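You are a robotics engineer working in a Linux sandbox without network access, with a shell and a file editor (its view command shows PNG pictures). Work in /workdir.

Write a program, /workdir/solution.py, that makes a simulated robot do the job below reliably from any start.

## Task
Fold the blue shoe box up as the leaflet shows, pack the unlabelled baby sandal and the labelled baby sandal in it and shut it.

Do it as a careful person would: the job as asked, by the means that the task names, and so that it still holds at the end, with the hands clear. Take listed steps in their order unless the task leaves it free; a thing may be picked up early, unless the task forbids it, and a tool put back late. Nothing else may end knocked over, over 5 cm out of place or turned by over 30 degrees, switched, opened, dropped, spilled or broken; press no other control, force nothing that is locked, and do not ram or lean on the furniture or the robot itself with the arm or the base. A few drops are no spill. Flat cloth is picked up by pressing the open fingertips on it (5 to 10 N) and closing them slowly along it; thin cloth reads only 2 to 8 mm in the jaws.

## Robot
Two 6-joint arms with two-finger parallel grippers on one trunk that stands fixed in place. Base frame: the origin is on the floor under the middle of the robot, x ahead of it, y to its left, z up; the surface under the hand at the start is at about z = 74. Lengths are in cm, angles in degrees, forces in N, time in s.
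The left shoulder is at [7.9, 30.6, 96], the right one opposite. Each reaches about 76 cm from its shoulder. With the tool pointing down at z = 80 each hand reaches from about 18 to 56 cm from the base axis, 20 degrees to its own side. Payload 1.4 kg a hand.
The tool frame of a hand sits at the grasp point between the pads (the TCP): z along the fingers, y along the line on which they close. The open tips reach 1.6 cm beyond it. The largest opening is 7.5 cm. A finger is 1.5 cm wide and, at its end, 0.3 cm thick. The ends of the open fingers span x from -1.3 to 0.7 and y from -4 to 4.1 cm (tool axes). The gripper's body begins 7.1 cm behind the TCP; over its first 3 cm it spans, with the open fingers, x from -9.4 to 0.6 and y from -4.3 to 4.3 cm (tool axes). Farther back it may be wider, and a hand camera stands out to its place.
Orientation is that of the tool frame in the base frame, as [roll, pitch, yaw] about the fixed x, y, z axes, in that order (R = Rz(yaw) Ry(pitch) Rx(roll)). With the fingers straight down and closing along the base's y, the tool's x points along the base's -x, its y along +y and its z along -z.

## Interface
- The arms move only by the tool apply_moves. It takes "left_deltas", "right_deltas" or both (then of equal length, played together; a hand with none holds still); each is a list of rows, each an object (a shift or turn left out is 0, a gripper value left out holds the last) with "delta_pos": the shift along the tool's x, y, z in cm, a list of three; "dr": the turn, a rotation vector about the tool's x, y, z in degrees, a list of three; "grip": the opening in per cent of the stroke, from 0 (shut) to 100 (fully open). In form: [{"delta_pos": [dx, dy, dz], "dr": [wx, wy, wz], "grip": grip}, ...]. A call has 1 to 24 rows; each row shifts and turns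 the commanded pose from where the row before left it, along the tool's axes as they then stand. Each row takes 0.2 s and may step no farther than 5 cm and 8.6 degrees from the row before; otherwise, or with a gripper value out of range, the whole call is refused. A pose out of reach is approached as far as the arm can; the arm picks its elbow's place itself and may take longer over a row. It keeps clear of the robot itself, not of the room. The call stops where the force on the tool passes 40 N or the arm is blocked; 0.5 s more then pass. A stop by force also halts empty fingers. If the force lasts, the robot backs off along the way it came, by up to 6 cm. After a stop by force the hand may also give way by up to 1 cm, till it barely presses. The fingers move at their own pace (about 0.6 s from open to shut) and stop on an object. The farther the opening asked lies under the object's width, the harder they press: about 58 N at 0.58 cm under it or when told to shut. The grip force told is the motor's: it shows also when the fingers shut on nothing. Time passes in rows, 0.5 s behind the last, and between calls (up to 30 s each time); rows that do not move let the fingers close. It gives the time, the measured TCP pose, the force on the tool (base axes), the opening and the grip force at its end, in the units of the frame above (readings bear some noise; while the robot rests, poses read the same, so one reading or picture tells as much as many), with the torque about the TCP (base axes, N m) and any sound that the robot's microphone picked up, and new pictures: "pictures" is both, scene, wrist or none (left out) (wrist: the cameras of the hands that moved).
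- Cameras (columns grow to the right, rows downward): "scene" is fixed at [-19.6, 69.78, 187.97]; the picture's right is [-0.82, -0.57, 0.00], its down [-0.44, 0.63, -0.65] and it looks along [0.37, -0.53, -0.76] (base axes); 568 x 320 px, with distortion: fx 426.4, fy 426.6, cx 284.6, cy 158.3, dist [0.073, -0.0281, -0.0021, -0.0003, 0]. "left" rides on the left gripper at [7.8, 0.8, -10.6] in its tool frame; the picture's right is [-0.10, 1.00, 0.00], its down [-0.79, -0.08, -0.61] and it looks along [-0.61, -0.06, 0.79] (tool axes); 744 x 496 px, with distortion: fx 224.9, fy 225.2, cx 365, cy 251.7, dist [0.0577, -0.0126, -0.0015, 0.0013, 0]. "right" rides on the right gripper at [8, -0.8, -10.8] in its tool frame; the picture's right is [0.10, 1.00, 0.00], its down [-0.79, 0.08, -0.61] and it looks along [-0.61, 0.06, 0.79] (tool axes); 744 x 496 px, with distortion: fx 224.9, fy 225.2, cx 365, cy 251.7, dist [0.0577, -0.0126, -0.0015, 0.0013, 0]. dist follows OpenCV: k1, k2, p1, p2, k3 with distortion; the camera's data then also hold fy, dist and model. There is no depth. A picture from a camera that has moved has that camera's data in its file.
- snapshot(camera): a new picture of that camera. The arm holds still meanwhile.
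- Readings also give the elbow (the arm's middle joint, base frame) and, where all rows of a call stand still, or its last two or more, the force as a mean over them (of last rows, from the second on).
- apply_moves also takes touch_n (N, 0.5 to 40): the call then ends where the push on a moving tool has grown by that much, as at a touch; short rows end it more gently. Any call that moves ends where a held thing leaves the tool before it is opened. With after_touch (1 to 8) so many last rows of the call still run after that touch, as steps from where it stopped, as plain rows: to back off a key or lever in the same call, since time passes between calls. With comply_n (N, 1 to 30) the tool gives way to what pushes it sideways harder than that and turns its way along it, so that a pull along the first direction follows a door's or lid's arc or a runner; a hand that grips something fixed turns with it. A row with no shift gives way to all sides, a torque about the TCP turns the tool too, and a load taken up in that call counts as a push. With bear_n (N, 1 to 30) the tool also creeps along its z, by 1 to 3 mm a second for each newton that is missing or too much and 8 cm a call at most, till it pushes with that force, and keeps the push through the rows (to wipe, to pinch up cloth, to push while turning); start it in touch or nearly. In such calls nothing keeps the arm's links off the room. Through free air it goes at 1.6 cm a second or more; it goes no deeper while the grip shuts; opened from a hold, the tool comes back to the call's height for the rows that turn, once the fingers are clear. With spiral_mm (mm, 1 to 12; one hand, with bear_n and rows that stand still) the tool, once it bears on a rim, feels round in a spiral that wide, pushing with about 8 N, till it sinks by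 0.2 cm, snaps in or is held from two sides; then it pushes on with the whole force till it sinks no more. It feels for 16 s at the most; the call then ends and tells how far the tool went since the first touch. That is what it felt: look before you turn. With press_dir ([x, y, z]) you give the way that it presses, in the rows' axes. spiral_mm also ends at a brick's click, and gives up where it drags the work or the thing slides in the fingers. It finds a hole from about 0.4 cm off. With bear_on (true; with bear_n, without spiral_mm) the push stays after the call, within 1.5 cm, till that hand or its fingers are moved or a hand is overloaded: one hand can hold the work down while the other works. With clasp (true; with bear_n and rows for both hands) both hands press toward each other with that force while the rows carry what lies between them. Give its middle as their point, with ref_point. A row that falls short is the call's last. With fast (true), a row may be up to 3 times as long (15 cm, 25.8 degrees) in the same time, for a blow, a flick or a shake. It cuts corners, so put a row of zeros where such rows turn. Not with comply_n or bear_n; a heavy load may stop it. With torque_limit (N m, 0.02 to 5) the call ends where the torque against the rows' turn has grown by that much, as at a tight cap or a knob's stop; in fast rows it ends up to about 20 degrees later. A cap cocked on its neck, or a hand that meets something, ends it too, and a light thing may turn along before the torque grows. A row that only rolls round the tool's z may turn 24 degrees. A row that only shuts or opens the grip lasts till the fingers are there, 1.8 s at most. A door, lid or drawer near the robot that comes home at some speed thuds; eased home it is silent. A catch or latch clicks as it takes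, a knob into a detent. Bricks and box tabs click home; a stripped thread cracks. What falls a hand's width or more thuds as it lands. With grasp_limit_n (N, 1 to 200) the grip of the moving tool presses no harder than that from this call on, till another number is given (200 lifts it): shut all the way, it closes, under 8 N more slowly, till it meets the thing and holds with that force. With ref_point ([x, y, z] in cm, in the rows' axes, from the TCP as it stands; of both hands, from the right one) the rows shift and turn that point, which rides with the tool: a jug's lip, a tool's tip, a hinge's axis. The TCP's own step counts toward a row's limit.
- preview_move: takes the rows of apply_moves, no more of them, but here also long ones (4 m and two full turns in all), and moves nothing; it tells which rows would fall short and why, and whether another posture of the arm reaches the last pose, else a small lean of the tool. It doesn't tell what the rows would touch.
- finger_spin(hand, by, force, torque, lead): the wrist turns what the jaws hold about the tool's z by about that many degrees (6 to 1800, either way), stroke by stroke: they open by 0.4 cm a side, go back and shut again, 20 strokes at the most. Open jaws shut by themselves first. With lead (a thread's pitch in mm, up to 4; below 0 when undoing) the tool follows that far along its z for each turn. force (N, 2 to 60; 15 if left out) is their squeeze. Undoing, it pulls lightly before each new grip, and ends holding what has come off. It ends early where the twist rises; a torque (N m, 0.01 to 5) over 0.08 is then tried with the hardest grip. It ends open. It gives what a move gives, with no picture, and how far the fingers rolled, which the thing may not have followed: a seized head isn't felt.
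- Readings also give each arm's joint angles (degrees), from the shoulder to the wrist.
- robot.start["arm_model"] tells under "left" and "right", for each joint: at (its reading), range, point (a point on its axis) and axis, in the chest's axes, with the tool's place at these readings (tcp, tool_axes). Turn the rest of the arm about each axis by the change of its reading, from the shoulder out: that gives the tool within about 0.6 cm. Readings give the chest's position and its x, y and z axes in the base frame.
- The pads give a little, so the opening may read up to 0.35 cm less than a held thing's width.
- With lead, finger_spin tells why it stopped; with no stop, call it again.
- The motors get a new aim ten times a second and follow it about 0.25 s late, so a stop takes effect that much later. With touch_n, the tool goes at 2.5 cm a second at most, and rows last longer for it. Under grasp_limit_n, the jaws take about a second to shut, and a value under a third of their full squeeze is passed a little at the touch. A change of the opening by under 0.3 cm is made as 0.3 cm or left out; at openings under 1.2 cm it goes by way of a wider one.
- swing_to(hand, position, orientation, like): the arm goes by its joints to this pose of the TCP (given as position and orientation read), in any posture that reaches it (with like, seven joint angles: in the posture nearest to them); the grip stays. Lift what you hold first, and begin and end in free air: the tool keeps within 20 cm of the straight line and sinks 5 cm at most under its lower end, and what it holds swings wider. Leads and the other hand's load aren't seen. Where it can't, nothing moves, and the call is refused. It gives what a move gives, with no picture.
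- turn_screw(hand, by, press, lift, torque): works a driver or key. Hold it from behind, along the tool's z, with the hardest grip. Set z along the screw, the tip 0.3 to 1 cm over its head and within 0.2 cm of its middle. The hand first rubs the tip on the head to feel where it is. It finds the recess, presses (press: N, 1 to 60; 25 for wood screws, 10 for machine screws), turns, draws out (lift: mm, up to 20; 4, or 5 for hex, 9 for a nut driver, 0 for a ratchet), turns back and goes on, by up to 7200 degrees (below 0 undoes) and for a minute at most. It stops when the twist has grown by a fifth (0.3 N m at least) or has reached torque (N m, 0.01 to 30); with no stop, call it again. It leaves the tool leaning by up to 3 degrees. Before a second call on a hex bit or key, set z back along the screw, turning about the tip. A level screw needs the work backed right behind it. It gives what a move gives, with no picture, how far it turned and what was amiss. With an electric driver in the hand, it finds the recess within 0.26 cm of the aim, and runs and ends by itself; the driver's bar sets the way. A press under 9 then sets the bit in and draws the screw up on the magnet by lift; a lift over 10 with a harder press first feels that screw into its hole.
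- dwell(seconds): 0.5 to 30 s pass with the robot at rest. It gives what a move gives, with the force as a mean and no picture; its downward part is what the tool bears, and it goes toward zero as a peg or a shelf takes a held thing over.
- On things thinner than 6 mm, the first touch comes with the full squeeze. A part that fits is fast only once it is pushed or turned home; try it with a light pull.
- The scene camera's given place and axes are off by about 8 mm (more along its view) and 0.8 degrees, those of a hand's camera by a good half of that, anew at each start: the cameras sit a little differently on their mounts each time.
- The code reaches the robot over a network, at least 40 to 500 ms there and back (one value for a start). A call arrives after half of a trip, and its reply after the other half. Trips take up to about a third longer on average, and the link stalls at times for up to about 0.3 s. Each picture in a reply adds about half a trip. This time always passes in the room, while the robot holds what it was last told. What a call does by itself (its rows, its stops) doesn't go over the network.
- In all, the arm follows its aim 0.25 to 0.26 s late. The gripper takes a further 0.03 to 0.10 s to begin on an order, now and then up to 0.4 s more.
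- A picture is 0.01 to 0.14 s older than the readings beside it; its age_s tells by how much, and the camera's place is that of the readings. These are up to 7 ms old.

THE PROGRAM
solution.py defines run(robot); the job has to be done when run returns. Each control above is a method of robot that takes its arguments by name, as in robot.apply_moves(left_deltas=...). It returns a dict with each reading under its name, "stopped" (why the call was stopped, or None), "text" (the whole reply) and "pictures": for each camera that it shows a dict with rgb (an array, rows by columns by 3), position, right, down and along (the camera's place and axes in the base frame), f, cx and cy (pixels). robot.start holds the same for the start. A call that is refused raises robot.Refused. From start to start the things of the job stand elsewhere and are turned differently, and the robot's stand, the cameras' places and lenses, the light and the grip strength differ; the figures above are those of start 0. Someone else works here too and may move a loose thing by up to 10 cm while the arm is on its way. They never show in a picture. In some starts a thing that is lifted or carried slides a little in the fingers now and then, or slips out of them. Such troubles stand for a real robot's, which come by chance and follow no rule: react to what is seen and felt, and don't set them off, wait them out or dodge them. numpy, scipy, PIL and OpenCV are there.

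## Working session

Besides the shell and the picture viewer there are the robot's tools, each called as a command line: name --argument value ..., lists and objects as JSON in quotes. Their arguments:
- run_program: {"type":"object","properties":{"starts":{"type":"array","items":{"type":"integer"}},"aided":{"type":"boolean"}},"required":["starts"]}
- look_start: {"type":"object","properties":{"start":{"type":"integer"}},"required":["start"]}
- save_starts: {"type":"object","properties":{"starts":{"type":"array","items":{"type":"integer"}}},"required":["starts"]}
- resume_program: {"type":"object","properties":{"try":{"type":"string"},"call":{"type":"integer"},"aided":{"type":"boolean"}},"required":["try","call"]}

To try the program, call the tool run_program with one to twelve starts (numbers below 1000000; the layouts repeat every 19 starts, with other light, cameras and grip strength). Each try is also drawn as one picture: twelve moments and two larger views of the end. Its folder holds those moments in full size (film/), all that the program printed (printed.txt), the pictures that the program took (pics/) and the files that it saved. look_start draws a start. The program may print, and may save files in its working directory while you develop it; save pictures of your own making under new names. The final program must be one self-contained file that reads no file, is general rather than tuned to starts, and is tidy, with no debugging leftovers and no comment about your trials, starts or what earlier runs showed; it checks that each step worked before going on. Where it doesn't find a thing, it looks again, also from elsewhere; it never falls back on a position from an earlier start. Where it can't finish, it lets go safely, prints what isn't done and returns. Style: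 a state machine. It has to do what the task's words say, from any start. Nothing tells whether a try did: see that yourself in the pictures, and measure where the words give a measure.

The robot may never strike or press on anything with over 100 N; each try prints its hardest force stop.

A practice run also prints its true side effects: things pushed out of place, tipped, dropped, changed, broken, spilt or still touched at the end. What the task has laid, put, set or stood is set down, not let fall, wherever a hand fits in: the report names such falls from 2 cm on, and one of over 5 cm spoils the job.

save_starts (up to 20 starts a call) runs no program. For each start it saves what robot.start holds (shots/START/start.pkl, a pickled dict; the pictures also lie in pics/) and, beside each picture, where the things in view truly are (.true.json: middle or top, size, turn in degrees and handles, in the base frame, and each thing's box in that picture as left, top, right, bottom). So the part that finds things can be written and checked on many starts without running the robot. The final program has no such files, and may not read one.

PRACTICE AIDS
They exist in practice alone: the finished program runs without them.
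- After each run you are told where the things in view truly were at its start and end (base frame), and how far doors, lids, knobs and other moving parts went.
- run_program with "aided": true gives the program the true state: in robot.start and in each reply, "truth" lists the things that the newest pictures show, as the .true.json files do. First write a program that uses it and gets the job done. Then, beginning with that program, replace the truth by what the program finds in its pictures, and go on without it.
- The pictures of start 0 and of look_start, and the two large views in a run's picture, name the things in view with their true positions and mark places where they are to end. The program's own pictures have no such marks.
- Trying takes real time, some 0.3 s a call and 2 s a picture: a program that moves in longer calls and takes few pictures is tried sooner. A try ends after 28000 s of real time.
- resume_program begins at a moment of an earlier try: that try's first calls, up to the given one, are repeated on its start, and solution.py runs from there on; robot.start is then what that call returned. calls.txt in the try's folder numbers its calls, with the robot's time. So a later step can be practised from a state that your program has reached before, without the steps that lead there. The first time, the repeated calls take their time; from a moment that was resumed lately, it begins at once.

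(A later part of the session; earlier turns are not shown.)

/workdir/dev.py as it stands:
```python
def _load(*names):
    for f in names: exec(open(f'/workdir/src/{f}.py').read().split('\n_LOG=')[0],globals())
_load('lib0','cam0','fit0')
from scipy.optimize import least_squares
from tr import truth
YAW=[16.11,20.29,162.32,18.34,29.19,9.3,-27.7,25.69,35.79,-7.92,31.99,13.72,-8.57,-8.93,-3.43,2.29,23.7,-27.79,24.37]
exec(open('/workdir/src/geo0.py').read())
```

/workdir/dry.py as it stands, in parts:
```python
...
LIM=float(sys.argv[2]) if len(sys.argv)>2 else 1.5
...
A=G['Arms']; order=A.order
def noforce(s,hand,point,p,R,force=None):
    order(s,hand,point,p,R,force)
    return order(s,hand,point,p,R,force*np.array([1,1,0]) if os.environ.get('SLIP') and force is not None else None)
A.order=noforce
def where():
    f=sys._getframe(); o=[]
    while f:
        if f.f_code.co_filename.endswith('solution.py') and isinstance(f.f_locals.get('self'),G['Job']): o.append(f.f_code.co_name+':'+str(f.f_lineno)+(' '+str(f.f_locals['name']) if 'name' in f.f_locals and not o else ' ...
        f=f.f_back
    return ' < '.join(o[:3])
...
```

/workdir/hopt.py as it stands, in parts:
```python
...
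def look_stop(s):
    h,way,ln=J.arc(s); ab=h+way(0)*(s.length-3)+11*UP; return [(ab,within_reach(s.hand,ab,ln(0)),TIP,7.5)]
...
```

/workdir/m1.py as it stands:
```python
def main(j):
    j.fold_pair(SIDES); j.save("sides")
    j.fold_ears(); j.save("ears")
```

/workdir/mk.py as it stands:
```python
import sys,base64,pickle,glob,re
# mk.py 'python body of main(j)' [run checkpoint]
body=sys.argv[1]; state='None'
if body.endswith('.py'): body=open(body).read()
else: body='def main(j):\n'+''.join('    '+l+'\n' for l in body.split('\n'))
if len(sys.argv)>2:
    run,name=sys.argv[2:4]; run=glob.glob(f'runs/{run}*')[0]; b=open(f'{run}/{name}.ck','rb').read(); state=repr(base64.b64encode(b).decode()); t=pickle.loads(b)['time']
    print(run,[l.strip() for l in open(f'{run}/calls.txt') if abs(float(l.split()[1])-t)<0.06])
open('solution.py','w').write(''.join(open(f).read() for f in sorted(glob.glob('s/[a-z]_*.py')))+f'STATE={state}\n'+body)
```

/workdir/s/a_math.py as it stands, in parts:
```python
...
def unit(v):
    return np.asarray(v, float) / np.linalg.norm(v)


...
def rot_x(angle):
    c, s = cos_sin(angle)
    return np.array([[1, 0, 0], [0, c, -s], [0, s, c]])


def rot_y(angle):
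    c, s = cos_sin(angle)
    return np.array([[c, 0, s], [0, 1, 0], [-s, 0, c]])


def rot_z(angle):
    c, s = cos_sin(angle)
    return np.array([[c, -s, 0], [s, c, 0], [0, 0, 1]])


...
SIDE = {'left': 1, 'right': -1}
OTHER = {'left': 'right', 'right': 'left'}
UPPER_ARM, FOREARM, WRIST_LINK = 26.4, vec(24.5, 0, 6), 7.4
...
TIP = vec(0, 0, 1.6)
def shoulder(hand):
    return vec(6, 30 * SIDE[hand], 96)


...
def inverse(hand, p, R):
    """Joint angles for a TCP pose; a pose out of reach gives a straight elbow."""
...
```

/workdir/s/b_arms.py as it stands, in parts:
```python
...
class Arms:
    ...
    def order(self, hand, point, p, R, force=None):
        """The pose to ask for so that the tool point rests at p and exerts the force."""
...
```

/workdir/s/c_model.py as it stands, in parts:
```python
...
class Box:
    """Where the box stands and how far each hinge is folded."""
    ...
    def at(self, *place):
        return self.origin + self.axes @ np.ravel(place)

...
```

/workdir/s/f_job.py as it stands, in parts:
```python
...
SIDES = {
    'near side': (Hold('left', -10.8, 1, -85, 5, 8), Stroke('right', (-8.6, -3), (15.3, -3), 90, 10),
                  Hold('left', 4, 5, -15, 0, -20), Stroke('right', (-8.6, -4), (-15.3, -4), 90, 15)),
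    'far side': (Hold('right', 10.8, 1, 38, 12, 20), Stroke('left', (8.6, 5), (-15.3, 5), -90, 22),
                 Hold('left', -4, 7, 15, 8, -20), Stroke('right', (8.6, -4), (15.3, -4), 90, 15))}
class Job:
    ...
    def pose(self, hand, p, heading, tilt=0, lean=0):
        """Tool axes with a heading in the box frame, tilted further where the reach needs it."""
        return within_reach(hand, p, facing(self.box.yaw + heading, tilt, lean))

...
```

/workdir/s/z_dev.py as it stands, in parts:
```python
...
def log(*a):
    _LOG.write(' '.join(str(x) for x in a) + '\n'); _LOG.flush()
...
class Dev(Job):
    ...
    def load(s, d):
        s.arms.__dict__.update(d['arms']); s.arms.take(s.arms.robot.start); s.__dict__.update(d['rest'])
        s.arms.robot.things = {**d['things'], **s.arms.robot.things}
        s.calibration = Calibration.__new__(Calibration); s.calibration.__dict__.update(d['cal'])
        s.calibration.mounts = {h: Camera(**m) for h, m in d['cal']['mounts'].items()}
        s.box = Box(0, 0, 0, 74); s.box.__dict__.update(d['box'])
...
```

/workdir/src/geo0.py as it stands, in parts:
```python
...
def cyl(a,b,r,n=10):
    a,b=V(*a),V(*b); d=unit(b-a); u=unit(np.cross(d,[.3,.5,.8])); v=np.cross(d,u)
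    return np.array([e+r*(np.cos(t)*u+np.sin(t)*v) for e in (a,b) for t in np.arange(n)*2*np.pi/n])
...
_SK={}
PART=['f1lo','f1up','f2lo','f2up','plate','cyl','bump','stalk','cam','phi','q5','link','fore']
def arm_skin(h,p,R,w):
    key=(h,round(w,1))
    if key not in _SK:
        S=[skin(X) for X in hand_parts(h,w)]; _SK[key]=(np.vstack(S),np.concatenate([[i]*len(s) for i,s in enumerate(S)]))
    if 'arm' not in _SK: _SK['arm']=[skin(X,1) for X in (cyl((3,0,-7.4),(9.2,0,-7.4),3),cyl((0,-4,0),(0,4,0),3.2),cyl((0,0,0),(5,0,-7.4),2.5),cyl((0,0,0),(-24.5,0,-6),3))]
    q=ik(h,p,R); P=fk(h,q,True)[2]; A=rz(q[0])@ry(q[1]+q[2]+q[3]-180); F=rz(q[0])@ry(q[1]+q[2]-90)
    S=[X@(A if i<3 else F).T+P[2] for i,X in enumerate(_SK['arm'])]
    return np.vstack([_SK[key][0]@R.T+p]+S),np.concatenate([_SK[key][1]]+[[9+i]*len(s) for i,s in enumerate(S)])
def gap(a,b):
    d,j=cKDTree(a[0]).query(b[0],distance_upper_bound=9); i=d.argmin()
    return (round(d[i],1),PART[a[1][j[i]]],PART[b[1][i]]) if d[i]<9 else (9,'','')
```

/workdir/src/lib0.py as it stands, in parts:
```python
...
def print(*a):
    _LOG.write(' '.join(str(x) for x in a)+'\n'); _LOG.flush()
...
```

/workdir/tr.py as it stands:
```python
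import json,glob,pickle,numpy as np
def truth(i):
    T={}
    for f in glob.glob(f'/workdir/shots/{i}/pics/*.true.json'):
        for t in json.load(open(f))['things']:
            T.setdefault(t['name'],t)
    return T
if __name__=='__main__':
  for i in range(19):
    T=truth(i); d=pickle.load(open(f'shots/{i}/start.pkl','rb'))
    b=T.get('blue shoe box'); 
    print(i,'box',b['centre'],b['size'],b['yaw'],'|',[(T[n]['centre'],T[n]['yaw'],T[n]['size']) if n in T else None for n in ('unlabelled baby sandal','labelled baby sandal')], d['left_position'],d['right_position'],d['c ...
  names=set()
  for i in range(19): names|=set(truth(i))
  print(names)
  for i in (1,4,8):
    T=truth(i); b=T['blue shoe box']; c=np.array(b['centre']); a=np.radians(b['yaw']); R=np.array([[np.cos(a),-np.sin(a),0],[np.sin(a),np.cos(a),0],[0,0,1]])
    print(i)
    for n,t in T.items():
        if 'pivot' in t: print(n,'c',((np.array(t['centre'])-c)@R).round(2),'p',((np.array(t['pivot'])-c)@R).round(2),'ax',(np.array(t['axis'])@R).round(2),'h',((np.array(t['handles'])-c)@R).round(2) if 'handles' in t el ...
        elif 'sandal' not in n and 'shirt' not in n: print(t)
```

```bash
cd /workdir && cat > kc.py <<'EOF'
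import pickle,re,glob,numpy as np
for f in sorted(glob.glob('s/[a-b]_*.py')): exec(open(f).read())
import dev as D
d=pickle.load(open('runs/034_start15/prev.pkl','rb'))
from collections import Counter
print(Counter(tuple(re.findall(r'row (\d): ([a-z\' ]+);',t)) for *_,t in d).most_common(8))
data=[]
for m,S,E,Po,t in d:
    L=re.findall(r'(left|right) hand would fall short: row (\d) \(row \d: ([^;]+); short by ([\d.]+)',t)
    if len(L)==1 and L[0][0]==m and L[0][1]=='3' and 'other arm' in L[0][2] and float(L[0][3])<28:
        u=unit(S[0]-E[0]); data.append({m:(E[0]+u*float(L[0][3]),E[1]),OTHER[m]:Po,'short':float(L[0][3])})
print(len(data)); pickle.dump(data,open('kc.pkl','wb'))
out=[]
for x in data:
    S=[D.arm_skin(h,*x[h],7.5) for h in SIDE]
    from scipy.spatial import cKDTree
    dd,j=cKDTree(S[0][0]).query(S[1][0]); i=dd.argmin(); out.append((round(dd[i],1),D.PART[S[0][1][j[i]]],D.PART[S[1][1][i]]))
print(sorted(out))
print(sorted(x['short'] for x in data))
EOF
python3 kc.py | cut -c1-5000 | sed 's/np.float64//g'
```

```text
[((('3', 'the arm would meet the other arm'),), 201), ((), 21), ((('1', "the arm would meet the robot's body"),), 13), ((('2', "the arm would meet the robot's body"), ('3', 'the arm would meet the other arm')), 9), ((('2', "the arm would meet the robot's body"), ('1', "the arm would meet the robot's body")), 5), ((('3', "the arm would meet the robot's body"),), 4), ((('3', 'the arm would meet the other arm'), ('2', "the arm would meet the robot's body")), 3), ((('2', "the arm would meet the robot's body"),), 2)]
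213
[((0.0), 'bump', 'bump'), ((0.0), 'bump', 'f2up'), ((0.0), 'cam', 'f1up'), ((0.0), 'cam', 'phi'), ((0.0), 'cam', 'plate'), ((0.0), 'cam', 'plate'), ((0.0), 'cyl', 'cam'), ((0.0), 'cyl', 'cam'), ((0.0), 'f1up', 'cyl'), ((0.0), 'f1up', 'f1lo'), ((0.0), 'f1up', 'f2lo'), ((0.0), 'f1up', 'f2up'), ((0.0), 'f2lo', 'f1up'), ((0.0), 'f2lo', 'plate'), ((0.0), 'f2lo', 'plate'), ((0.0), 'f2up', 'f1up'), ((0.0), 'f2up', 'f1up'), ((0.0), 'f2up', 'plate'), ((0.0), 'f2up', 'plate'), ((0.0), 'f2up', 'plate'), ((0.0), 'f2up', 'plate'), ((0.0), 'phi', 'plate'), ((0.0), 'plate', 'cam'), ((0.0), 'plate', 'cam'), ((0.0), 'plate', 'cam'), ((0.0), 'plate', 'cam'), ((0.0), 'plate', 'f1lo'), ((0.0), 'plate', 'f1up'), ((0.0), 'plate', 'f1up'), ((0.0), 'plate', 'f1up'), ((0.0), 'stalk', 'cam'), ((0.1), 'bump', 'cam'), ((0.1), 'bump', 'f1up'), ((0.1), 'bump', 'f2up'), ((0.1), 'bump', 'phi'), ((0.1), 'bump', 'phi'), ((0.1), 'bump', 'plate'), ((0.1), 'cam', 'cam'), ((0.1), 'cam', 'cyl'), ((0.1), 'cam', 'f1lo'), ((0.1), 'cam', 'f1up'), ((0.1), 'cam', 'f1up'), ((0.1), 'cam', 'f1up'), ((0.1), 'cam', 'f1up'), ((0.1), 'cam', 'phi'), ((0.1), 'cam', 'phi'), ((0.1), 'cam', 'phi'), ((0.1), 'cam', 'phi'), ((0.1), 'cam', 'phi'), ((0.1), 'cam', 'phi'), ((0.1), 'cam', 'phi'), ((0.1), 'cam', 'plate'), ((0.1), 'cam', 'plate'), ((0.1), 'cam', 'plate'), ((0.1), 'cam', 'plate'), ((0.1), 'cyl', 'cam'), ((0.1), 'cyl', 'cam'), ((0.1), 'cyl', 'f1up'), ((0.1), 'f1lo', 'cam'), ((0.1), 'f1up', 'cam'), ((0.1), 'f1up', 'cam'), ((0.1), 'f1up', 'f1up'), ((0.1), 'f1up', 'plate'), ((0.1), 'f1up', 'plate'), ((0.1), 'f1up', 'plate'), ((0.1), 'f1up', 'plate'), ((0.1), 'f2lo', 'f1lo'), ((0.1), 'f2lo', 'f1up'), ((0.1), 'f2lo', 'f1up'), ((0.1), 'f2lo', 'plate'), ((0.1), 'f2lo', 'plate'), ((0.1), 'f2up', 'bump'), ((0.1), 'f2up', 'bump'),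 ((0.1), 'f2up', 'cam'), ((0.1), 'f2up', 'cam'), ((0.1), 'f2up', 'cyl'), ((0.1), 'f2up', 'f1lo'), ((0.1), 'f2up', 'f1lo'), ((0.1), 'f2up', 'f1lo'), ((0.1), 'f2up', 'f1up'), ((0.1), 'f2up', 'f1up'), ((0.1), 'f2up', 'f1up'), ((0.1), 'f2up', 'f1up'), ((0.1), 'f2up', 'f1up'), ((0.1), 'f2up', 'f1up'), ((0.1), 'f2up', 'f1up'), ((0.1), 'f2up', 'f2up'), ((0.1), 'f2up', 'f2up'), ((0.1), 'f2up', 'f2up'), ((0.1), 'f2up', 'f2up'), ((0.1), 'f2up', 'plate'), ((0.1), 'f2up', 'plate'), ((0.1), 'f2up', 'plate'), ((0.1), 'f2up', 'plate'), ((0.1), 'f2up', 'plate'), ((0.1), 'f2up', 'plate'), ((0.1), 'fore', 'phi'), ((0.1), 'fore', 'q5'), ((0.1), 'fore', 'q5'), ((0.1), 'link', 'cam'), ((0.1), 'link', 'cam'), ((0.1), 'link', 'phi'), ((0.1), 'phi', 'cam'), ((0.1), 'phi', 'cam'), ((0.1), 'phi', 'cyl'), ((0.1), 'phi', 'fore'), ((0.1), 'phi', 'plate'), ((0.1), 'phi', 'plate'), ((0.1), 'plate', 'bump'), ((0.1), 'plate', 'cam'), ((0.1), 'plate', 'cam'), ((0.1), 'plate', 'cam'), ((0.1), 'plate', 'cam'), ((0.1), 'plate', 'cyl'), ((0.1), 'plate', 'f1lo'), ((0.1), 'plate', 'f1lo'), ((0.1), 'plate', 'f1up'), ((0.1), 'plate', 'f2up'), ((0.1), 'plate', 'f2up'), ((0.1), 'plate', 'f2up'), ((0.1), 'plate', 'phi'), ((0.1), 'plate', 'plate'), ((0.1), 'plate', 'plate'), ((0.1), 'stalk', 'plate'), ((0.2), 'cam', 'phi'), ((0.2), 'f1up', 'bump'), ((0.2), 'f2up', 'f2up'), ((0.2), 'f2up', 'phi'), ((0.2), 'phi', 'f2up'), ((0.2), 'phi', 'f2up'), ((0.2), 'phi', 'phi'), ((0.2), 'phi', 'phi'), ((0.2), 'phi', 'phi'), ((0.2), 'phi', 'phi'), ((0.2), 'phi', 'plate'), ((0.2), 'phi', 'q5'), ((0.2), 'plate', 'phi'), ((0.2), 'stalk', 'f1up'), ((0.3), 'bump', 'f2up'), ((0.3), 'bump', 'f2up'), ((0.3), 'bump', 'phi'), ((0.3), 'cyl', 'f1up'), ((0.3), 'cyl', 'phi'), ((0.3), 'f1up', 'phi'), (np
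[0.3, 2.0, 2.0, 2.0, 2.2, 2.3, 2.5, 3.1, 3.1, 3.2, 3.5, 3.6, 4.4, 4.4, 4.6, 4.9, 4.9, 4.9, 5.0, 5.6, 5.6, 6.1, 7.1, 7.8, 8.4, 8.9, 9.0, 9.0, 9.0, 9.1, 9.1, 9.2, 9.3, 9.3, 9.3, 9.8, 10.0, 10.1, 10.7, 10.7, 11.1, 11.1, 11.1, 11.4, 11.5, 11.5, 11.6, 11.6, 11.7, 11.7, 11.9, 12.0, 12.1, 12.3, 12.3, 12.6, 12.6, 12.6, 12.6, 12.7, 12.8, 12.8, 12.8, 13.2, 13.2, 13.4, 13.4, 13.4, 13.5, 13.6, 13.7, 13.7, 13.7, 13.8, 13.9, 14.0, 14.0, 14.1, 14.2, 14.2, 14.3, 14.4, 14.8, 14.8, 14.9, 15.0, 15.1, 15.2, 15.3, 15.4, 15.4, 15.4, 15.5, 15.6, 15.6, 15.8, 15.8, 15.8, 15.8, 15.9, 15.9, 16.1, 16.1, 16.1, 16.4, 16.4, 16.4, 16.5, 16.5, 16.6, 16.7, 16.7, 16.7, 16.7, 17.0, 17.1, 17.1, 17.4, 17.8, 17.8, 18.0, 18.1, 18.1, 18.2, 18.2, 18.2, 18.2, 18.2, 18.2, 18.3, 18.3, 18.3, 18.3, 18.4, 18.4, 18.4, 18.4, 18.6, 18.6, 18.6, 18.7, 18.8, 18.9, 19.0, 19.0, 19.2, 19.2, 19.2, 19.3, 19.5, 19.5, 19.8, 19.8, 20.1, 20.1, 20.1, 20.2, 20.4, 20.4, 20.6, 20.7, 20.9, 21.1, 21.5, 21.5, 21.5, 21.6, 21.6, 21.6, 21.6, 21.7, 21.7, 21.8, 21.8, 22.0, 22.0, 22.1, 22.1, 22.1, 22.1, 22.2, 22.6, 22.6, 22.8, 22.8, 22.9, 23.0, 23.1, 23.3, 23.4, 23.5, 23.6, 23.9, 24.0, 24.0, 24.2, 24.2, 24.3, 24.3, 24.5, 24.6, 24.6, 24.8, 24.9, 25.2, 25.3, 25.5, 25.5, 25.6, 26.0, 26.0, 26.7, 27.5]
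```

```bash
cd /workdir && cat > kc2.py <<'EOF'
import pickle,glob,numpy as np
for f in sorted(glob.glob('s/[a-b]_*.py')): exec(open(f).read())
data=pickle.load(open('kc.pkl','rb'))
def pts(h,p,R):
    q=inverse(h,p,R); A=rot_z(q[0]); s=shoulder(h)+2*A[:,0]; A=A@rot_y(q[1]); e=s+UPPER_ARM*A[:,2]; A=A@rot_y(q[2]-90); w=e+A@FOREARM; A=A@rot_y(q[3]-90); w2=w-WRIST_LINK*A[:,2]
    return dict(s=s,e=e,w=w,w2=w2,fl=w2+R[:,2]*9,tcp=p,ax=w2+R[:,2]*16.6)
def seg(a,b,c,d):
    t=np.linspace(0,1,40)[:,None]; X=a+(b-a)*t; Y=c+(d-c)*t; return np.linalg.norm(X[:,None]-Y[None],axis=2).min()
SEG=[('e','w'),('w','w2'),('w2','fl'),('w2','tcp'),('w2','ax'),('w2','w2'),('tcp','tcp')]
P=[[pts(h,*x[h]) for h in SIDE] for x in data]
for i,a in enumerate(SEG):
    for b in SEG[i:]:
        D=np.array([min(seg(L[a[0]],L[a[1]],R[b[0]],R[b[1]]),seg(L[b[0]],L[b[1]],R[a[0]],R[a[1]])) for L,R in P])
        print(a,b,np.percentile(D,[0,3,10,25,50,75,90,100]).round(1))
EOF
python3 kc2.py
```

```text
('e', 'w') ('e', 'w') [ 5.8  7.1 12.2 13.9 15.3 17.  18.6 23.8]
('e', 'w') ('w', 'w2') [ 5.8  7.1 11.8 13.4 14.6 15.5 17.2 22.5]
('e', 'w') ('w2', 'fl') [ 9.8 11.  12.4 13.9 14.9 15.7 17.1 22.9]
('e', 'w') ('w2', 'tcp') [ 9.8 11.1 12.7 14.  14.9 15.9 17.2 22.3]
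('e', 'w') ('w2', 'ax') [ 9.8 11.  12.4 13.9 14.9 15.7 17.1 22.9]
('e', 'w') ('w2', 'w2') [ 9.8 11.1 12.7 14.1 15.  15.9 17.4 22.9]
('e', 'w') ('tcp', 'tcp') [16.5 19.8 21.5 22.8 25.2 26.6 27.7 29.6]
('w', 'w2') ('w', 'w2') [ 8.5 11.3 12.5 13.2 14.2 15.1 17.1 22.7]
('w', 'w2') ('w2', 'fl') [ 8.3 10.8 11.8 12.5 13.2 14.4 16.  22.1]
('w', 'w2') ('w2', 'tcp') [ 8.1 10.9 12.  12.8 13.7 14.7 16.  20. ]
('w', 'w2') ('w2', 'ax') [ 8.3 10.8 11.7 12.5 13.2 14.4 15.9 22.1]
('w', 'w2') ('w2', 'w2') [ 8.5 11.9 12.6 13.2 14.2 15.1 17.1 22.7]
('w', 'w2') ('tcp', 'tcp') [12.3 13.8 15.6 17.3 19.2 21.  22.3 25.1]
('w2', 'fl') ('w2', 'fl') [ 8.   8.7 10.  11.4 12.8 14.2 15.9 21.9]
('w2', 'fl') ('w2', 'tcp') [ 5.5  7.9  9.2 10.6 12.4 13.8 14.9 20.2]
('w2', 'fl') ('w2', 'ax') [ 5.7  7.1  8.7 10.5 12.3 14.1 15.5 21.6]
('w2', 'fl') ('w2', 'w2') [ 8.3 10.9 11.9 12.5 13.3 14.5 16.1 22.1]
('w2', 'fl') ('tcp', 'tcp') [ 5.9  8.4 10.3 12.3 14.4 16.1 18.1 21.6]
('w2', 'tcp') ('w2', 'tcp') [ 2.1  7.4  9.4 11.5 13.1 14.5 15.7 20.4]
('w2', 'tcp') ('w2', 'ax') [ 4.   5.   7.5  9.2 11.5 13.3 14.9 20.2]
('w2', 'tcp') ('w2', 'w2') [ 8.1 10.9 12.1 12.8 13.8 15.1 16.2 20.4]
('w2', 'tcp') ('tcp', 'tcp') [ 2.1  7.4  9.4 11.5 14.1 16.6 18.5 22.3]
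('w2', 'ax') ('w2', 'ax') [ 4.2  5.6  7.3  9.8 12.2 14.  15.4 21.5]
('w2', 'ax') ('w2', 'w2') [ 8.3 10.8 11.7 12.5 13.3 14.5 16.1 22.1]
('w2', 'ax') ('tcp', 'tcp') [ 4.   5.4  7.6  9.7 12.3 14.8 17.1 21.6]
('w2', 'w2') ('w2', 'w2') [ 8.5 12.3 13.  13.5 14.5 16.4 18.3 23.1]
('w2', 'w2') ('tcp', 'tcp') [12.3 13.8 15.6 17.3 19.2 21.  22.3 25.1]
('tcp', 'tcp') ('tcp', 'tcp') [ 3.1  7.6 10.1 12.5 15.3 17.7 20.  23.7]
```

```bash
cd /workdir && cat > kc3.py <<'EOF'
import pickle,glob,numpy as np,re
for f in sorted(glob.glob('s/[a-b]_*.py')): exec(open(f).read())
d=pickle.load(open('runs/034_start15/prev.pkl','rb'))
def frames(h,p,R):
    q=inverse(h,p,R); A=rot_z(q[0]); s=shoulder(h)+2*A[:,0]; A=A@rot_y(q[1]); e=s+UPPER_ARM*A[:,2]; F=A@rot_y(q[2]-90); w=e+F@FOREARM; A=F@rot_y(q[3]-90); w2=w-WRIST_LINK*A[:,2]
    m=np.diag([1,SIDE[h],1.]) if MIR else np.eye(3)
    return [(w,F@m),(w,A@m),(w2,A@rot_x(q[4])@m),(p,R@m)]
MIR=0
B=[];Fr=[]
for m,S,E,Po,t in d:
    L=re.findall(r'(left|right) hand would fall short: row (\d) \(row \d: ([^;]+); short by ([\d.]+)',t); u=unit(S[0]-E[0]); o=frames(OTHER[m],*Po)
    if len(L)==1 and L[0][0]==m and L[0][1]=='3' and 'other arm' in L[0][2] and float(L[0][3])<28:
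        s=float(L[0][3]); B.append([frames(m,E[0]+u*s,E[1]),o]); Fr+=[[frames(m,E[0]+u*k,E[1]),o] for k in np.arange(s+3,29,5)]
    elif not L: Fr+=[[frames(m,E[0]+u*k,E[1]),o] for k in (0,4,8,12,16)]
def arr(B): return np.array([[[f[0] for f in a] for a in b] for b in B]),np.array([[[f[1] for f in a] for a in b] for b in B])
B=arr(B);Fr=arr(Fr); print(len(B[0]),len(Fr[0]))
init=[(0,(-20,0,-5),5),(0,(-12,0,-3),5),(0,(-6,0,0),6),(0,(0,0,0),6),(1,(0,0,-7),6),(1,(7,0,-7),6),(2,(0,0,-3),6),(3,(-4.4,0,-9),3),(3,(-2,0,-3),2)]
idx=np.array([i[0] for i in init]); x0=np.array([[*i[1],i[2]] for i in init],float)
def clear(x,D,k=0):
    x=x.reshape(-1,4); P=D[0][:,:,idx]+np.einsum('nasij,sj->nasi',D[1][:,:,idx],x[:,:3])
    g=np.linalg.norm(P[:,0,:,None]-P[:,1,None],axis=-1)-x[:,3,None]-x[None,:,3]; g=g.reshape(len(g),-1)
    return g.min(1) if not k else -np.log(np.exp(-k*g).sum(1))/k
x=x0.ravel()
for k in (1,3,8):
    x=least_squares(lambda x:np.r_[clear(x,B,k),np.minimum(clear(x,Fr,k),0),(x-x0.ravel())*.1],x,loss='soft_l1',f_scale=.5,max_nfev=60).x
    print(np.percentile(clear(x,B),[0,3,10,25,50,75,90,97,100]).round(1),np.percentile(clear(x,Fr),[0,1,3]).round(1))
print(np.c_[idx,x.reshape(-1,4).round(1)]); pickle.dump((idx,x.reshape(-1,4)),open('spheres.pkl','wb'))
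EOF
python3 kc3.py
```

```text
213 744
[-2.6 -1.8 -0.8 -0.2  0.5  1.2  2.   2.9  5.3] [-1.9 -1.1 -0.4]
[-3.4 -2.2 -1.2 -0.3  0.2  0.9  1.4  2.3  5.4] [-2.3 -1.2 -0.5]
[-3.4 -2.3 -1.2 -0.3  0.2  0.8  1.4  2.   5.5] [-2.1 -1.2 -0.5]
[[  0.  -20.3   1.1   0.5   5.7]
 [  0.  -11.7  -2.   -2.2   1.9]
 [  0.   -3.4  -2.2   0.7   1.9]
 [  0.    3.7   0.1   4.8   1.4]
 [  1.   -0.4  -1.2  -5.6   1.2]
 [  1.   12.8  -0.6  -6.1   2.1]
 [  2.    7.6  -1.2  -7.    2.3]
 [  3.   -5.8   1.8 -12.7   1.5]
 [  3.    6.8   1.6 -11.9   1.3]]
```

```bash
cd /workdir && cat >> kc.py <<'EOF'
print('-----')
o=sorted(zip([o[0] for o in out],range(len(out))),reverse=True)
print(np.percentile([a for a,b in o],[50,60,70,80,90,95,100]))
for g,i in o[:32]:
    x=data[i]; print(g,out[i][1:],x['short'],'L',x['left'][0].round(),inverse('left',*x['left']).round(),'R',x['right'][0].round(),inverse('right',*x['right']).round())
EOF
python3 kc.py | sed -n '/-----/,$p' | sed 's/np.float64//g; s/\. / /g; s/  */ /g'
```

```text
-----
[0.1 0.2 0.3 0.46 0.7 0.8 1.3 ]
1.3 ('q5', 'fore') 4.6 L [25 -1 82.] [-61 27 109 36 -7 -49.] R [38 3 81.] [46 58 58 62 4 12.]
1.3 ('q5', 'phi') 13.4 L [43 11 78.] [-24 33 111 13 3 36.] R [33 0 85.] [ 51 33 92 43 -7 -10.]
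1.2 ('q5', 'phi') 11.1 L [34 -4 80.] [-46 50 75 50 -4 28.] R [ 25 -12 88.] [ 40 4 124 49 19 63.]
1.1 ('f1up', 'f1up') 15.8 L [29 4 84.] [-43 37 89 59 -17 -21.] R [50 -8 83.] [29 38 91 31 7 80.]
1.1 ('f2up', 'phi') 21.6 L [29 28 85.] [-12 0 136 35 6 -9.] R [25 12 77.] [ 60 50 81 44 -1 -81.]
1.0 ('q5', 'phi') 21.1 L [36 21 82.] [-17 14 128 22 -7 -31.] R [24 5 90.] [60 43 65 81 19 69.]
1.0 ('phi', 'q5') 24.8 L [41 -8 87.] [-51 63 32 73 15 19.] R [ 43 -23 81.] [ 9 37 95 44 14 39.]
0.9 ('q5', 'phi') 18.6 L [41 28 88.] [ -9 13 114 33 8 -21.] R [29 16 87.] [64 55 48 66 11 61.]
0.9 ('q5', 'phi') 15.4 L [31 14 87.] [-41 6 126 34 19 20.] R [20 1 88.] [ 67 14 110 50 12 88.]
0.9 ('bump', 'phi') 18.7 L [36 10 88.] [-42 19 104 46 6 -45.] R [30 -7 82.] [ 45 17 125 23 -15 -46.]
0.8 ('phi', 'phi') 17.4 L [32 8 85.] [-32 16 120 28 -8 38.] R [26 -1 89.] [50 27 93 57 11 -1.]
0.8 ('f1up', 'cyl') 19.2 L [ 42 -12 81.] [-48 68 39 64 -19 -83.] R [ 38 -27 79.] [ 12 32 110 40 -25 -50.]
0.8 ('q5', 'phi') 21.5 L [40 -3 84.] [-50 51 64 57 23 22.] R [ 31 -15 90.] [ 31 -9 133 36 12 76.]
0.8 ('phi', 'f1up') 15.4 L [23 28 78.] [-19 -1 158 13 12 -6.] R [33 14 86.] [ 54 62 37 68 9 -19.]
0.8 ('bump', 'f2up') 19.5 L [51 18 78.] [-17 43 93 26 -6 -47.] R [49 5 84.] [42 67 33 63 1 44.]
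0.8 ('plate', 'f1lo') 15.9 L [33 12 79.] [-36 27 116 29 5 -0.] R [33 -0 88.] [ 48 19 106 39 -16 -77.]
0.8 ('phi', 'f1up') 21.8 L [22 24 80.] [-30 9 142 36 20 46.] R [33 9 84.] [ 49 42 81 40 10 -32.]
0.7 ('fore', 'phi') 13.7 L [42 3 78.] [-43 53 75 46 18 5.] R [23 -8 87.] [ 60 19 109 56 -19 -25.]
0.7 ('plate', 'phi') 26.0 L [33 -3 87.] [-57 39 78 56 8 -39.] R [ 26 -22 77.] [ 26 10 147 11 -1 14.]
0.7 ('phi', 'phi') 24.9 L [32 26 83.] [-18 14 126 36 18 6.] R [35 8 81.] [53 45 80 37 5 26.]
0.7 ('phi', 'phi') 19.2 L [33 21 89.] [-15 7 118 47 2 24.] R [36 7 88.] [ 51 56 45 77 -13 -60.]
0.7 ('phi', 'q5') 18.3 L [35 -3 84.] [-51 54 56 73 -5 -50.] R [ 48 -19 81.] [16 37 94 33 7 36.]
0.7 ('phi', 'phi') 24.6 L [41 4 83.] [-43 51 66 67 27 58.] R [ 46 -15 79.] [ 23 36 104 24 6 61.]
0.7 ('q5', 'phi') 18.2 L [40 19 81.] [-23 28 110 31 12 -4.] R [38 3 83.] [48 37 91 30 -2 16.]
0.7 ('cyl', 'phi') 17.8 L [45 19 87.] [-20 20 109 26 5 -25.] R [33 7 83.] [58 50 67 65 3 88.]
0.6 ('phi', 'q5') 22.6 L [33 -6 81.] [-55 48 74 54 15 54.] R [ 28 -24 77.] [ 16 26 127 40 11 58.]
0.6 ('q5', 'phi') 18.8 L [35 16 78.] [-31 32 112 39 -4 -70.] R [31 3 88.] [ 56 22 101 43 7 85.]
0.6 ('f2up', 'phi') 22.0 L [35 -2 90.] [-41 39 72 60 -13 22.] R [ 28 -19 83.] [ 29 20 119 59 12 96.]
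0.6 ('phi', 'phi') 18.9 L [28 15 84.] [-47 13 127 36 16 -15.] R [28 -4 86.] [ 47 17 114 36 -4 -39.]
0.6 ('phi', 'plate') 23.0 L [30 4 80.] [-47 44 88 61 11 66.] R [ 33 -15 87.] [ 24 18 109 49 18 31.]
0.6 ('phi', 'phi') 23.4 L [ 38 -10 80.] [-58 54 69 40 12 -43.] R [ 34 -28 78.] [ 11 15 141 5 -8 13.]
0.6 ('phi', 'cyl') 14.1 L [39 6 79.] [-33 44 88 48 8 64.] R [56 -2 83.] [33 69 33 55 -9 19.]
```

```bash
cd /workdir && python3 - <<'EOF'
import re
s=open('dry.py').read()
s=s.replace('''def noforce(s,hand,point,p,R,force=None):
    order(s,hand,point,p,R,force)
    return order(s,hand,point,p,R,force*np.array([1,1,0]) if os.environ.get('SLIP') and force is not None else None)
A.order=noforce
''','''class Pose(tuple): pass
def noforce(s,hand,point,p,R,force=None):
    o=Pose(order(s,hand,point,p,R,force*np.array([1,1,0]) if os.environ.get('SLIP') and force is not None else None))
    o.forced=order(s,hand,point,p,R,force); return o
A.order=noforce
from scipy.spatial import cKDTree
def linkgap(a,b):
    cut=lambda S:(S[0][S[1]>=9],S[1][S[1]>=9])
    return min(D.gap(cut(a),b),D.gap(a,cut(b)))
play=A.play; LAST={}
def checked(s,paths,**k):
    w=(9,)
    for goals in list(zip(*paths.values()))[::-2][::-1]:
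        for h,g in zip(paths,goals): LAST[h]=getattr(g,'forced',g)
        w=min(w,linkgap(*[D.arm_skin(h,*LAST.get(h,s.sent[h]),s.width[h]) for h in ('left','right')]))
    if w[0]<LIM+1: print(where(),'| command',float(w[0]),w[1:])
    return play(s,paths,**k)
A.play=checked
''')
open('dry.py','w').write(s)
EOF
python3 mk.py m1.py 024 placed; python3 dry.py 15 2 | head -30;  python3 - <<'EOF'
import pickle
print(pickle.load(open('/workdir/runs/024_start15/placed.ck','rb'))['arms']['offset'])
EOF
```

```text
runs/024_start15 ['25 54.0 s apply_moves']
spread:930 < fold_pair:920 | command 0.4 ('phi', 'fore')
spread:930 < fold_pair:920 | hands 1.6 ('phi', 'fore', 6)
pry:852 < break_crease:870 < fold_pair:919 | command 1.4 ('f1up', 'fore')
pry:860 < break_crease:870 < fold_pair:919 | command 1.5 ('f1up', 'fore')
turn_ear:950 far back ear < fold_ears:965 | command 2.7 ('phi', 'cam')
dry ok 90 calls 206 s
{'left': array([0.62805792, 0.74220463, 0.79220417, 0.87402599, 0.06816633,
       0.15928787]), 'right': array([-0.27186394, -0.2656752 , -0.20123043, -0.24851168, -0.59487464,
       -0.32004369])}
```

```bash
cd /workdir && python3 dry.py 15 6 | head -8; cat > kc4.py <<'EOF'
from hopt import *
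import pickle
idx,X=pickle.load(open('spheres.pkl','rb'))
J.box=Box(38.2,-12.7,1.6,74)
s=SIDES['near side'][1]; (p,R,_,_),=look_stop(s); r=(p-R@TIP,R)
h=SIDES['near side'][0]; p=J.box.at(h.x,h.y,.17); R=J.pose('left',p,*h[3:]); l=(p-4*R[:,2]-R@TIP,R)
print(inverse('left',*l).round(),inverse('right',*r).round())
A=D.arm_skin('left',*l,0); B=D.arm_skin('right',*r,7.5)
print(D.gap(A,B))
for h,P in (('left',l),('right',r)): print(np.array(D.fk(h,D.ik(h,*P),True)[2]).round(1))
EOF
python3 kc4.py
```

```text
hold:765 < break_crease:869 < fold_pair:919 | command 3.3 ('phi', 'fore')
hold:765 < break_crease:869 < fold_pair:919 | hands 3.2 ('plate', 'f1up', 4)
touch_down:834 < pry:842 < break_crease:870 | hands 5.9 ('q5', 'fore', 2)
pry:848 < break_crease:870 < fold_pair:919 | hands 5.9 ('q5', 'fore', 0)
pry:852 < break_crease:870 < fold_pair:919 | command 5.3 ('q5', 'f1up')
pry:860 < break_crease:870 < fold_pair:919 | command 6.2 ('q5', 'f1up')
release:772 < break_crease:871 < fold_pair:919 | command 4.4 ('q5', 'fore')
release:772 < break_crease:871 < fold_pair:919 | hands 5.2 ('q5', 'fore', 3)
[-67.  55.  66.  52.   6. -16.] [20. 48. 60. 68. 10. 72.]
(np.float64(7.0), 'q5', 'fore')
[[  6.8  28.2  96. ]
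 [ 15.    8.3 111.3]
 [ 24.2 -14.  103.8]
 [ 24.6 -14.8  96.5]]
[[  7.9 -29.3  96. ]
 [ 26.5 -22.7 113.5]
 [ 50.2 -14.3 111.3]
 [ 50.5 -14.2 103.9]]
```

```bash
cd /workdir && ls runs/033_start15/film | head -20; python3 - <<'EOF'
import cv2,glob
f=sorted(glob.glob('/workdir/runs/033_start15/film/*'))
im=[cv2.imread(x) for x in f]; print([i.shape for i in im][:3])
import numpy as np
cv2.imwrite('/workdir/v/a.png',np.vstack([np.hstack(im[7:9]),np.hstack(im[10:12])]))
EOF
```

```text
00_52s.png
01_58s.png
02_63s.png
03_68s.png
04_76s.png
05_82s.png
06_82s.png
07_89s.png
08_94s.png
09_99s.png
10_105s.png
11_106s.png
[(400, 640, 3), (400, 640, 3), (400, 640, 3)]
```

View /workdir/v/a.png

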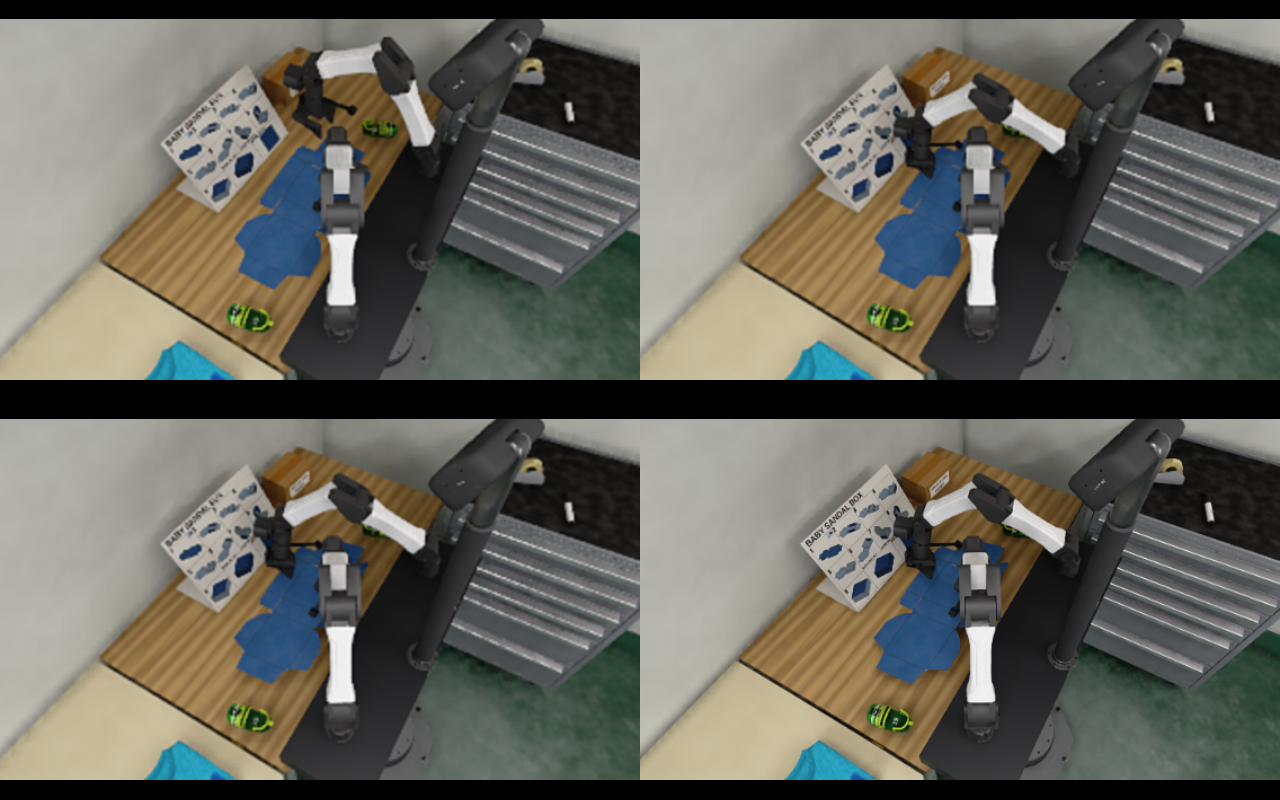

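```bash
cd /workdir && python3 - <<'EOF'
s=open('src/geo0.py').read()
s=s.replace("cyl((0,0,0),(-24.5,0,-6),3))]","cyl((0,0,0),(-20,0,0),3.3),cyl((-17,0,0),(-24.5,0,-6),4.5))]").replace("'link','fore']","'link','fore','elbow']")
open('src/geo0.py','w').write(s)
EOF
cat > kc5.py <<'EOF'
import pickle,numpy as np,dev as D
from collections import Counter
data=pickle.load(open('kc.pkl','rb'))
def linkgap(a,b):
    cut=lambda S:(S[0][S[1]>=9],S[1][S[1]>=9])
    return min(D.gap(cut(a),b),D.gap(a,cut(b)))
o=[linkgap(*[D.arm_skin(h,*x[h],7.5) for h in ('left','right')]) for x in data]
print(np.percentile([x[0] for x in o],[10,25,50,75,90,95,100])); print([(float(a),b,c) for a,b,c in sorted(o)[-25:]])
EOF
python3 kc5.py; python3 dry.py 15 3.5 | head
```

```text
[0.1 0.3 0.5 0.8 1.  1.2 2.9]
[(1.0, 'phi', 'phi'), (1.0, 'phi', 'q5'), (1.0, 'phi', 'q5'), (1.0, 'q5', 'phi'), (1.0, 'q5', 'phi'), (1.0, 'q5', 'phi'), (1.0, 'stalk', 'phi'), (1.1, 'cyl', 'phi'), (1.1, 'f2up', 'phi'), (1.1, 'phi', 'q5'), (1.1, 'q5', 'phi'), (1.2, 'phi', 'phi'), (1.2, 'plate', 'phi'), (1.2, 'q5', 'elbow'), (1.2, 'q5', 'phi'), (1.2, 'q5', 'phi'), (1.3, 'q5', 'phi'), (1.4, 'phi', 'q5'), (1.4, 'phi', 'q5'), (1.6, 'phi', 'fore'), (1.6, 'phi', 'phi'), (1.8, 'fore', 'q5'), (2.2, 'q5', 'fore'), (2.6, 'phi', 'cyl'), (2.9, 'fore', 'phi')]
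hold:765 < break_crease:869 < fold_pair:919 | command 3.2 ('q5', 'elbow')
hold:765 < break_crease:869 < fold_pair:919 | hands 3.2 ('plate', 'f1up', 4)
release:772 < break_crease:871 < fold_pair:919 | command 3.3 ('q5', 'elbow')
spread:930 < fold_pair:920 | command 1.2 ('phi', 'elbow')
spread:930 < fold_pair:920 | hands 1.7 ('q5', 'elbow', 0)
hold:766 < break_crease:869 < fold_pair:919 | command 3.7 ('phi', 'elbow')
pry:852 < break_crease:870 < fold_pair:919 | command 3.6 ('phi', 'elbow')
pry:852 < break_crease:870 < fold_pair:919 | command 1.7 ('f1up', 'fore')
pry:852 < break_crease:870 < fold_pair:919 | hands 1.6 ('phi', 'elbow', 9)
pry:860 < break_crease:870 < fold_pair:919 | command 1.9 ('phi', 'elbow')
```

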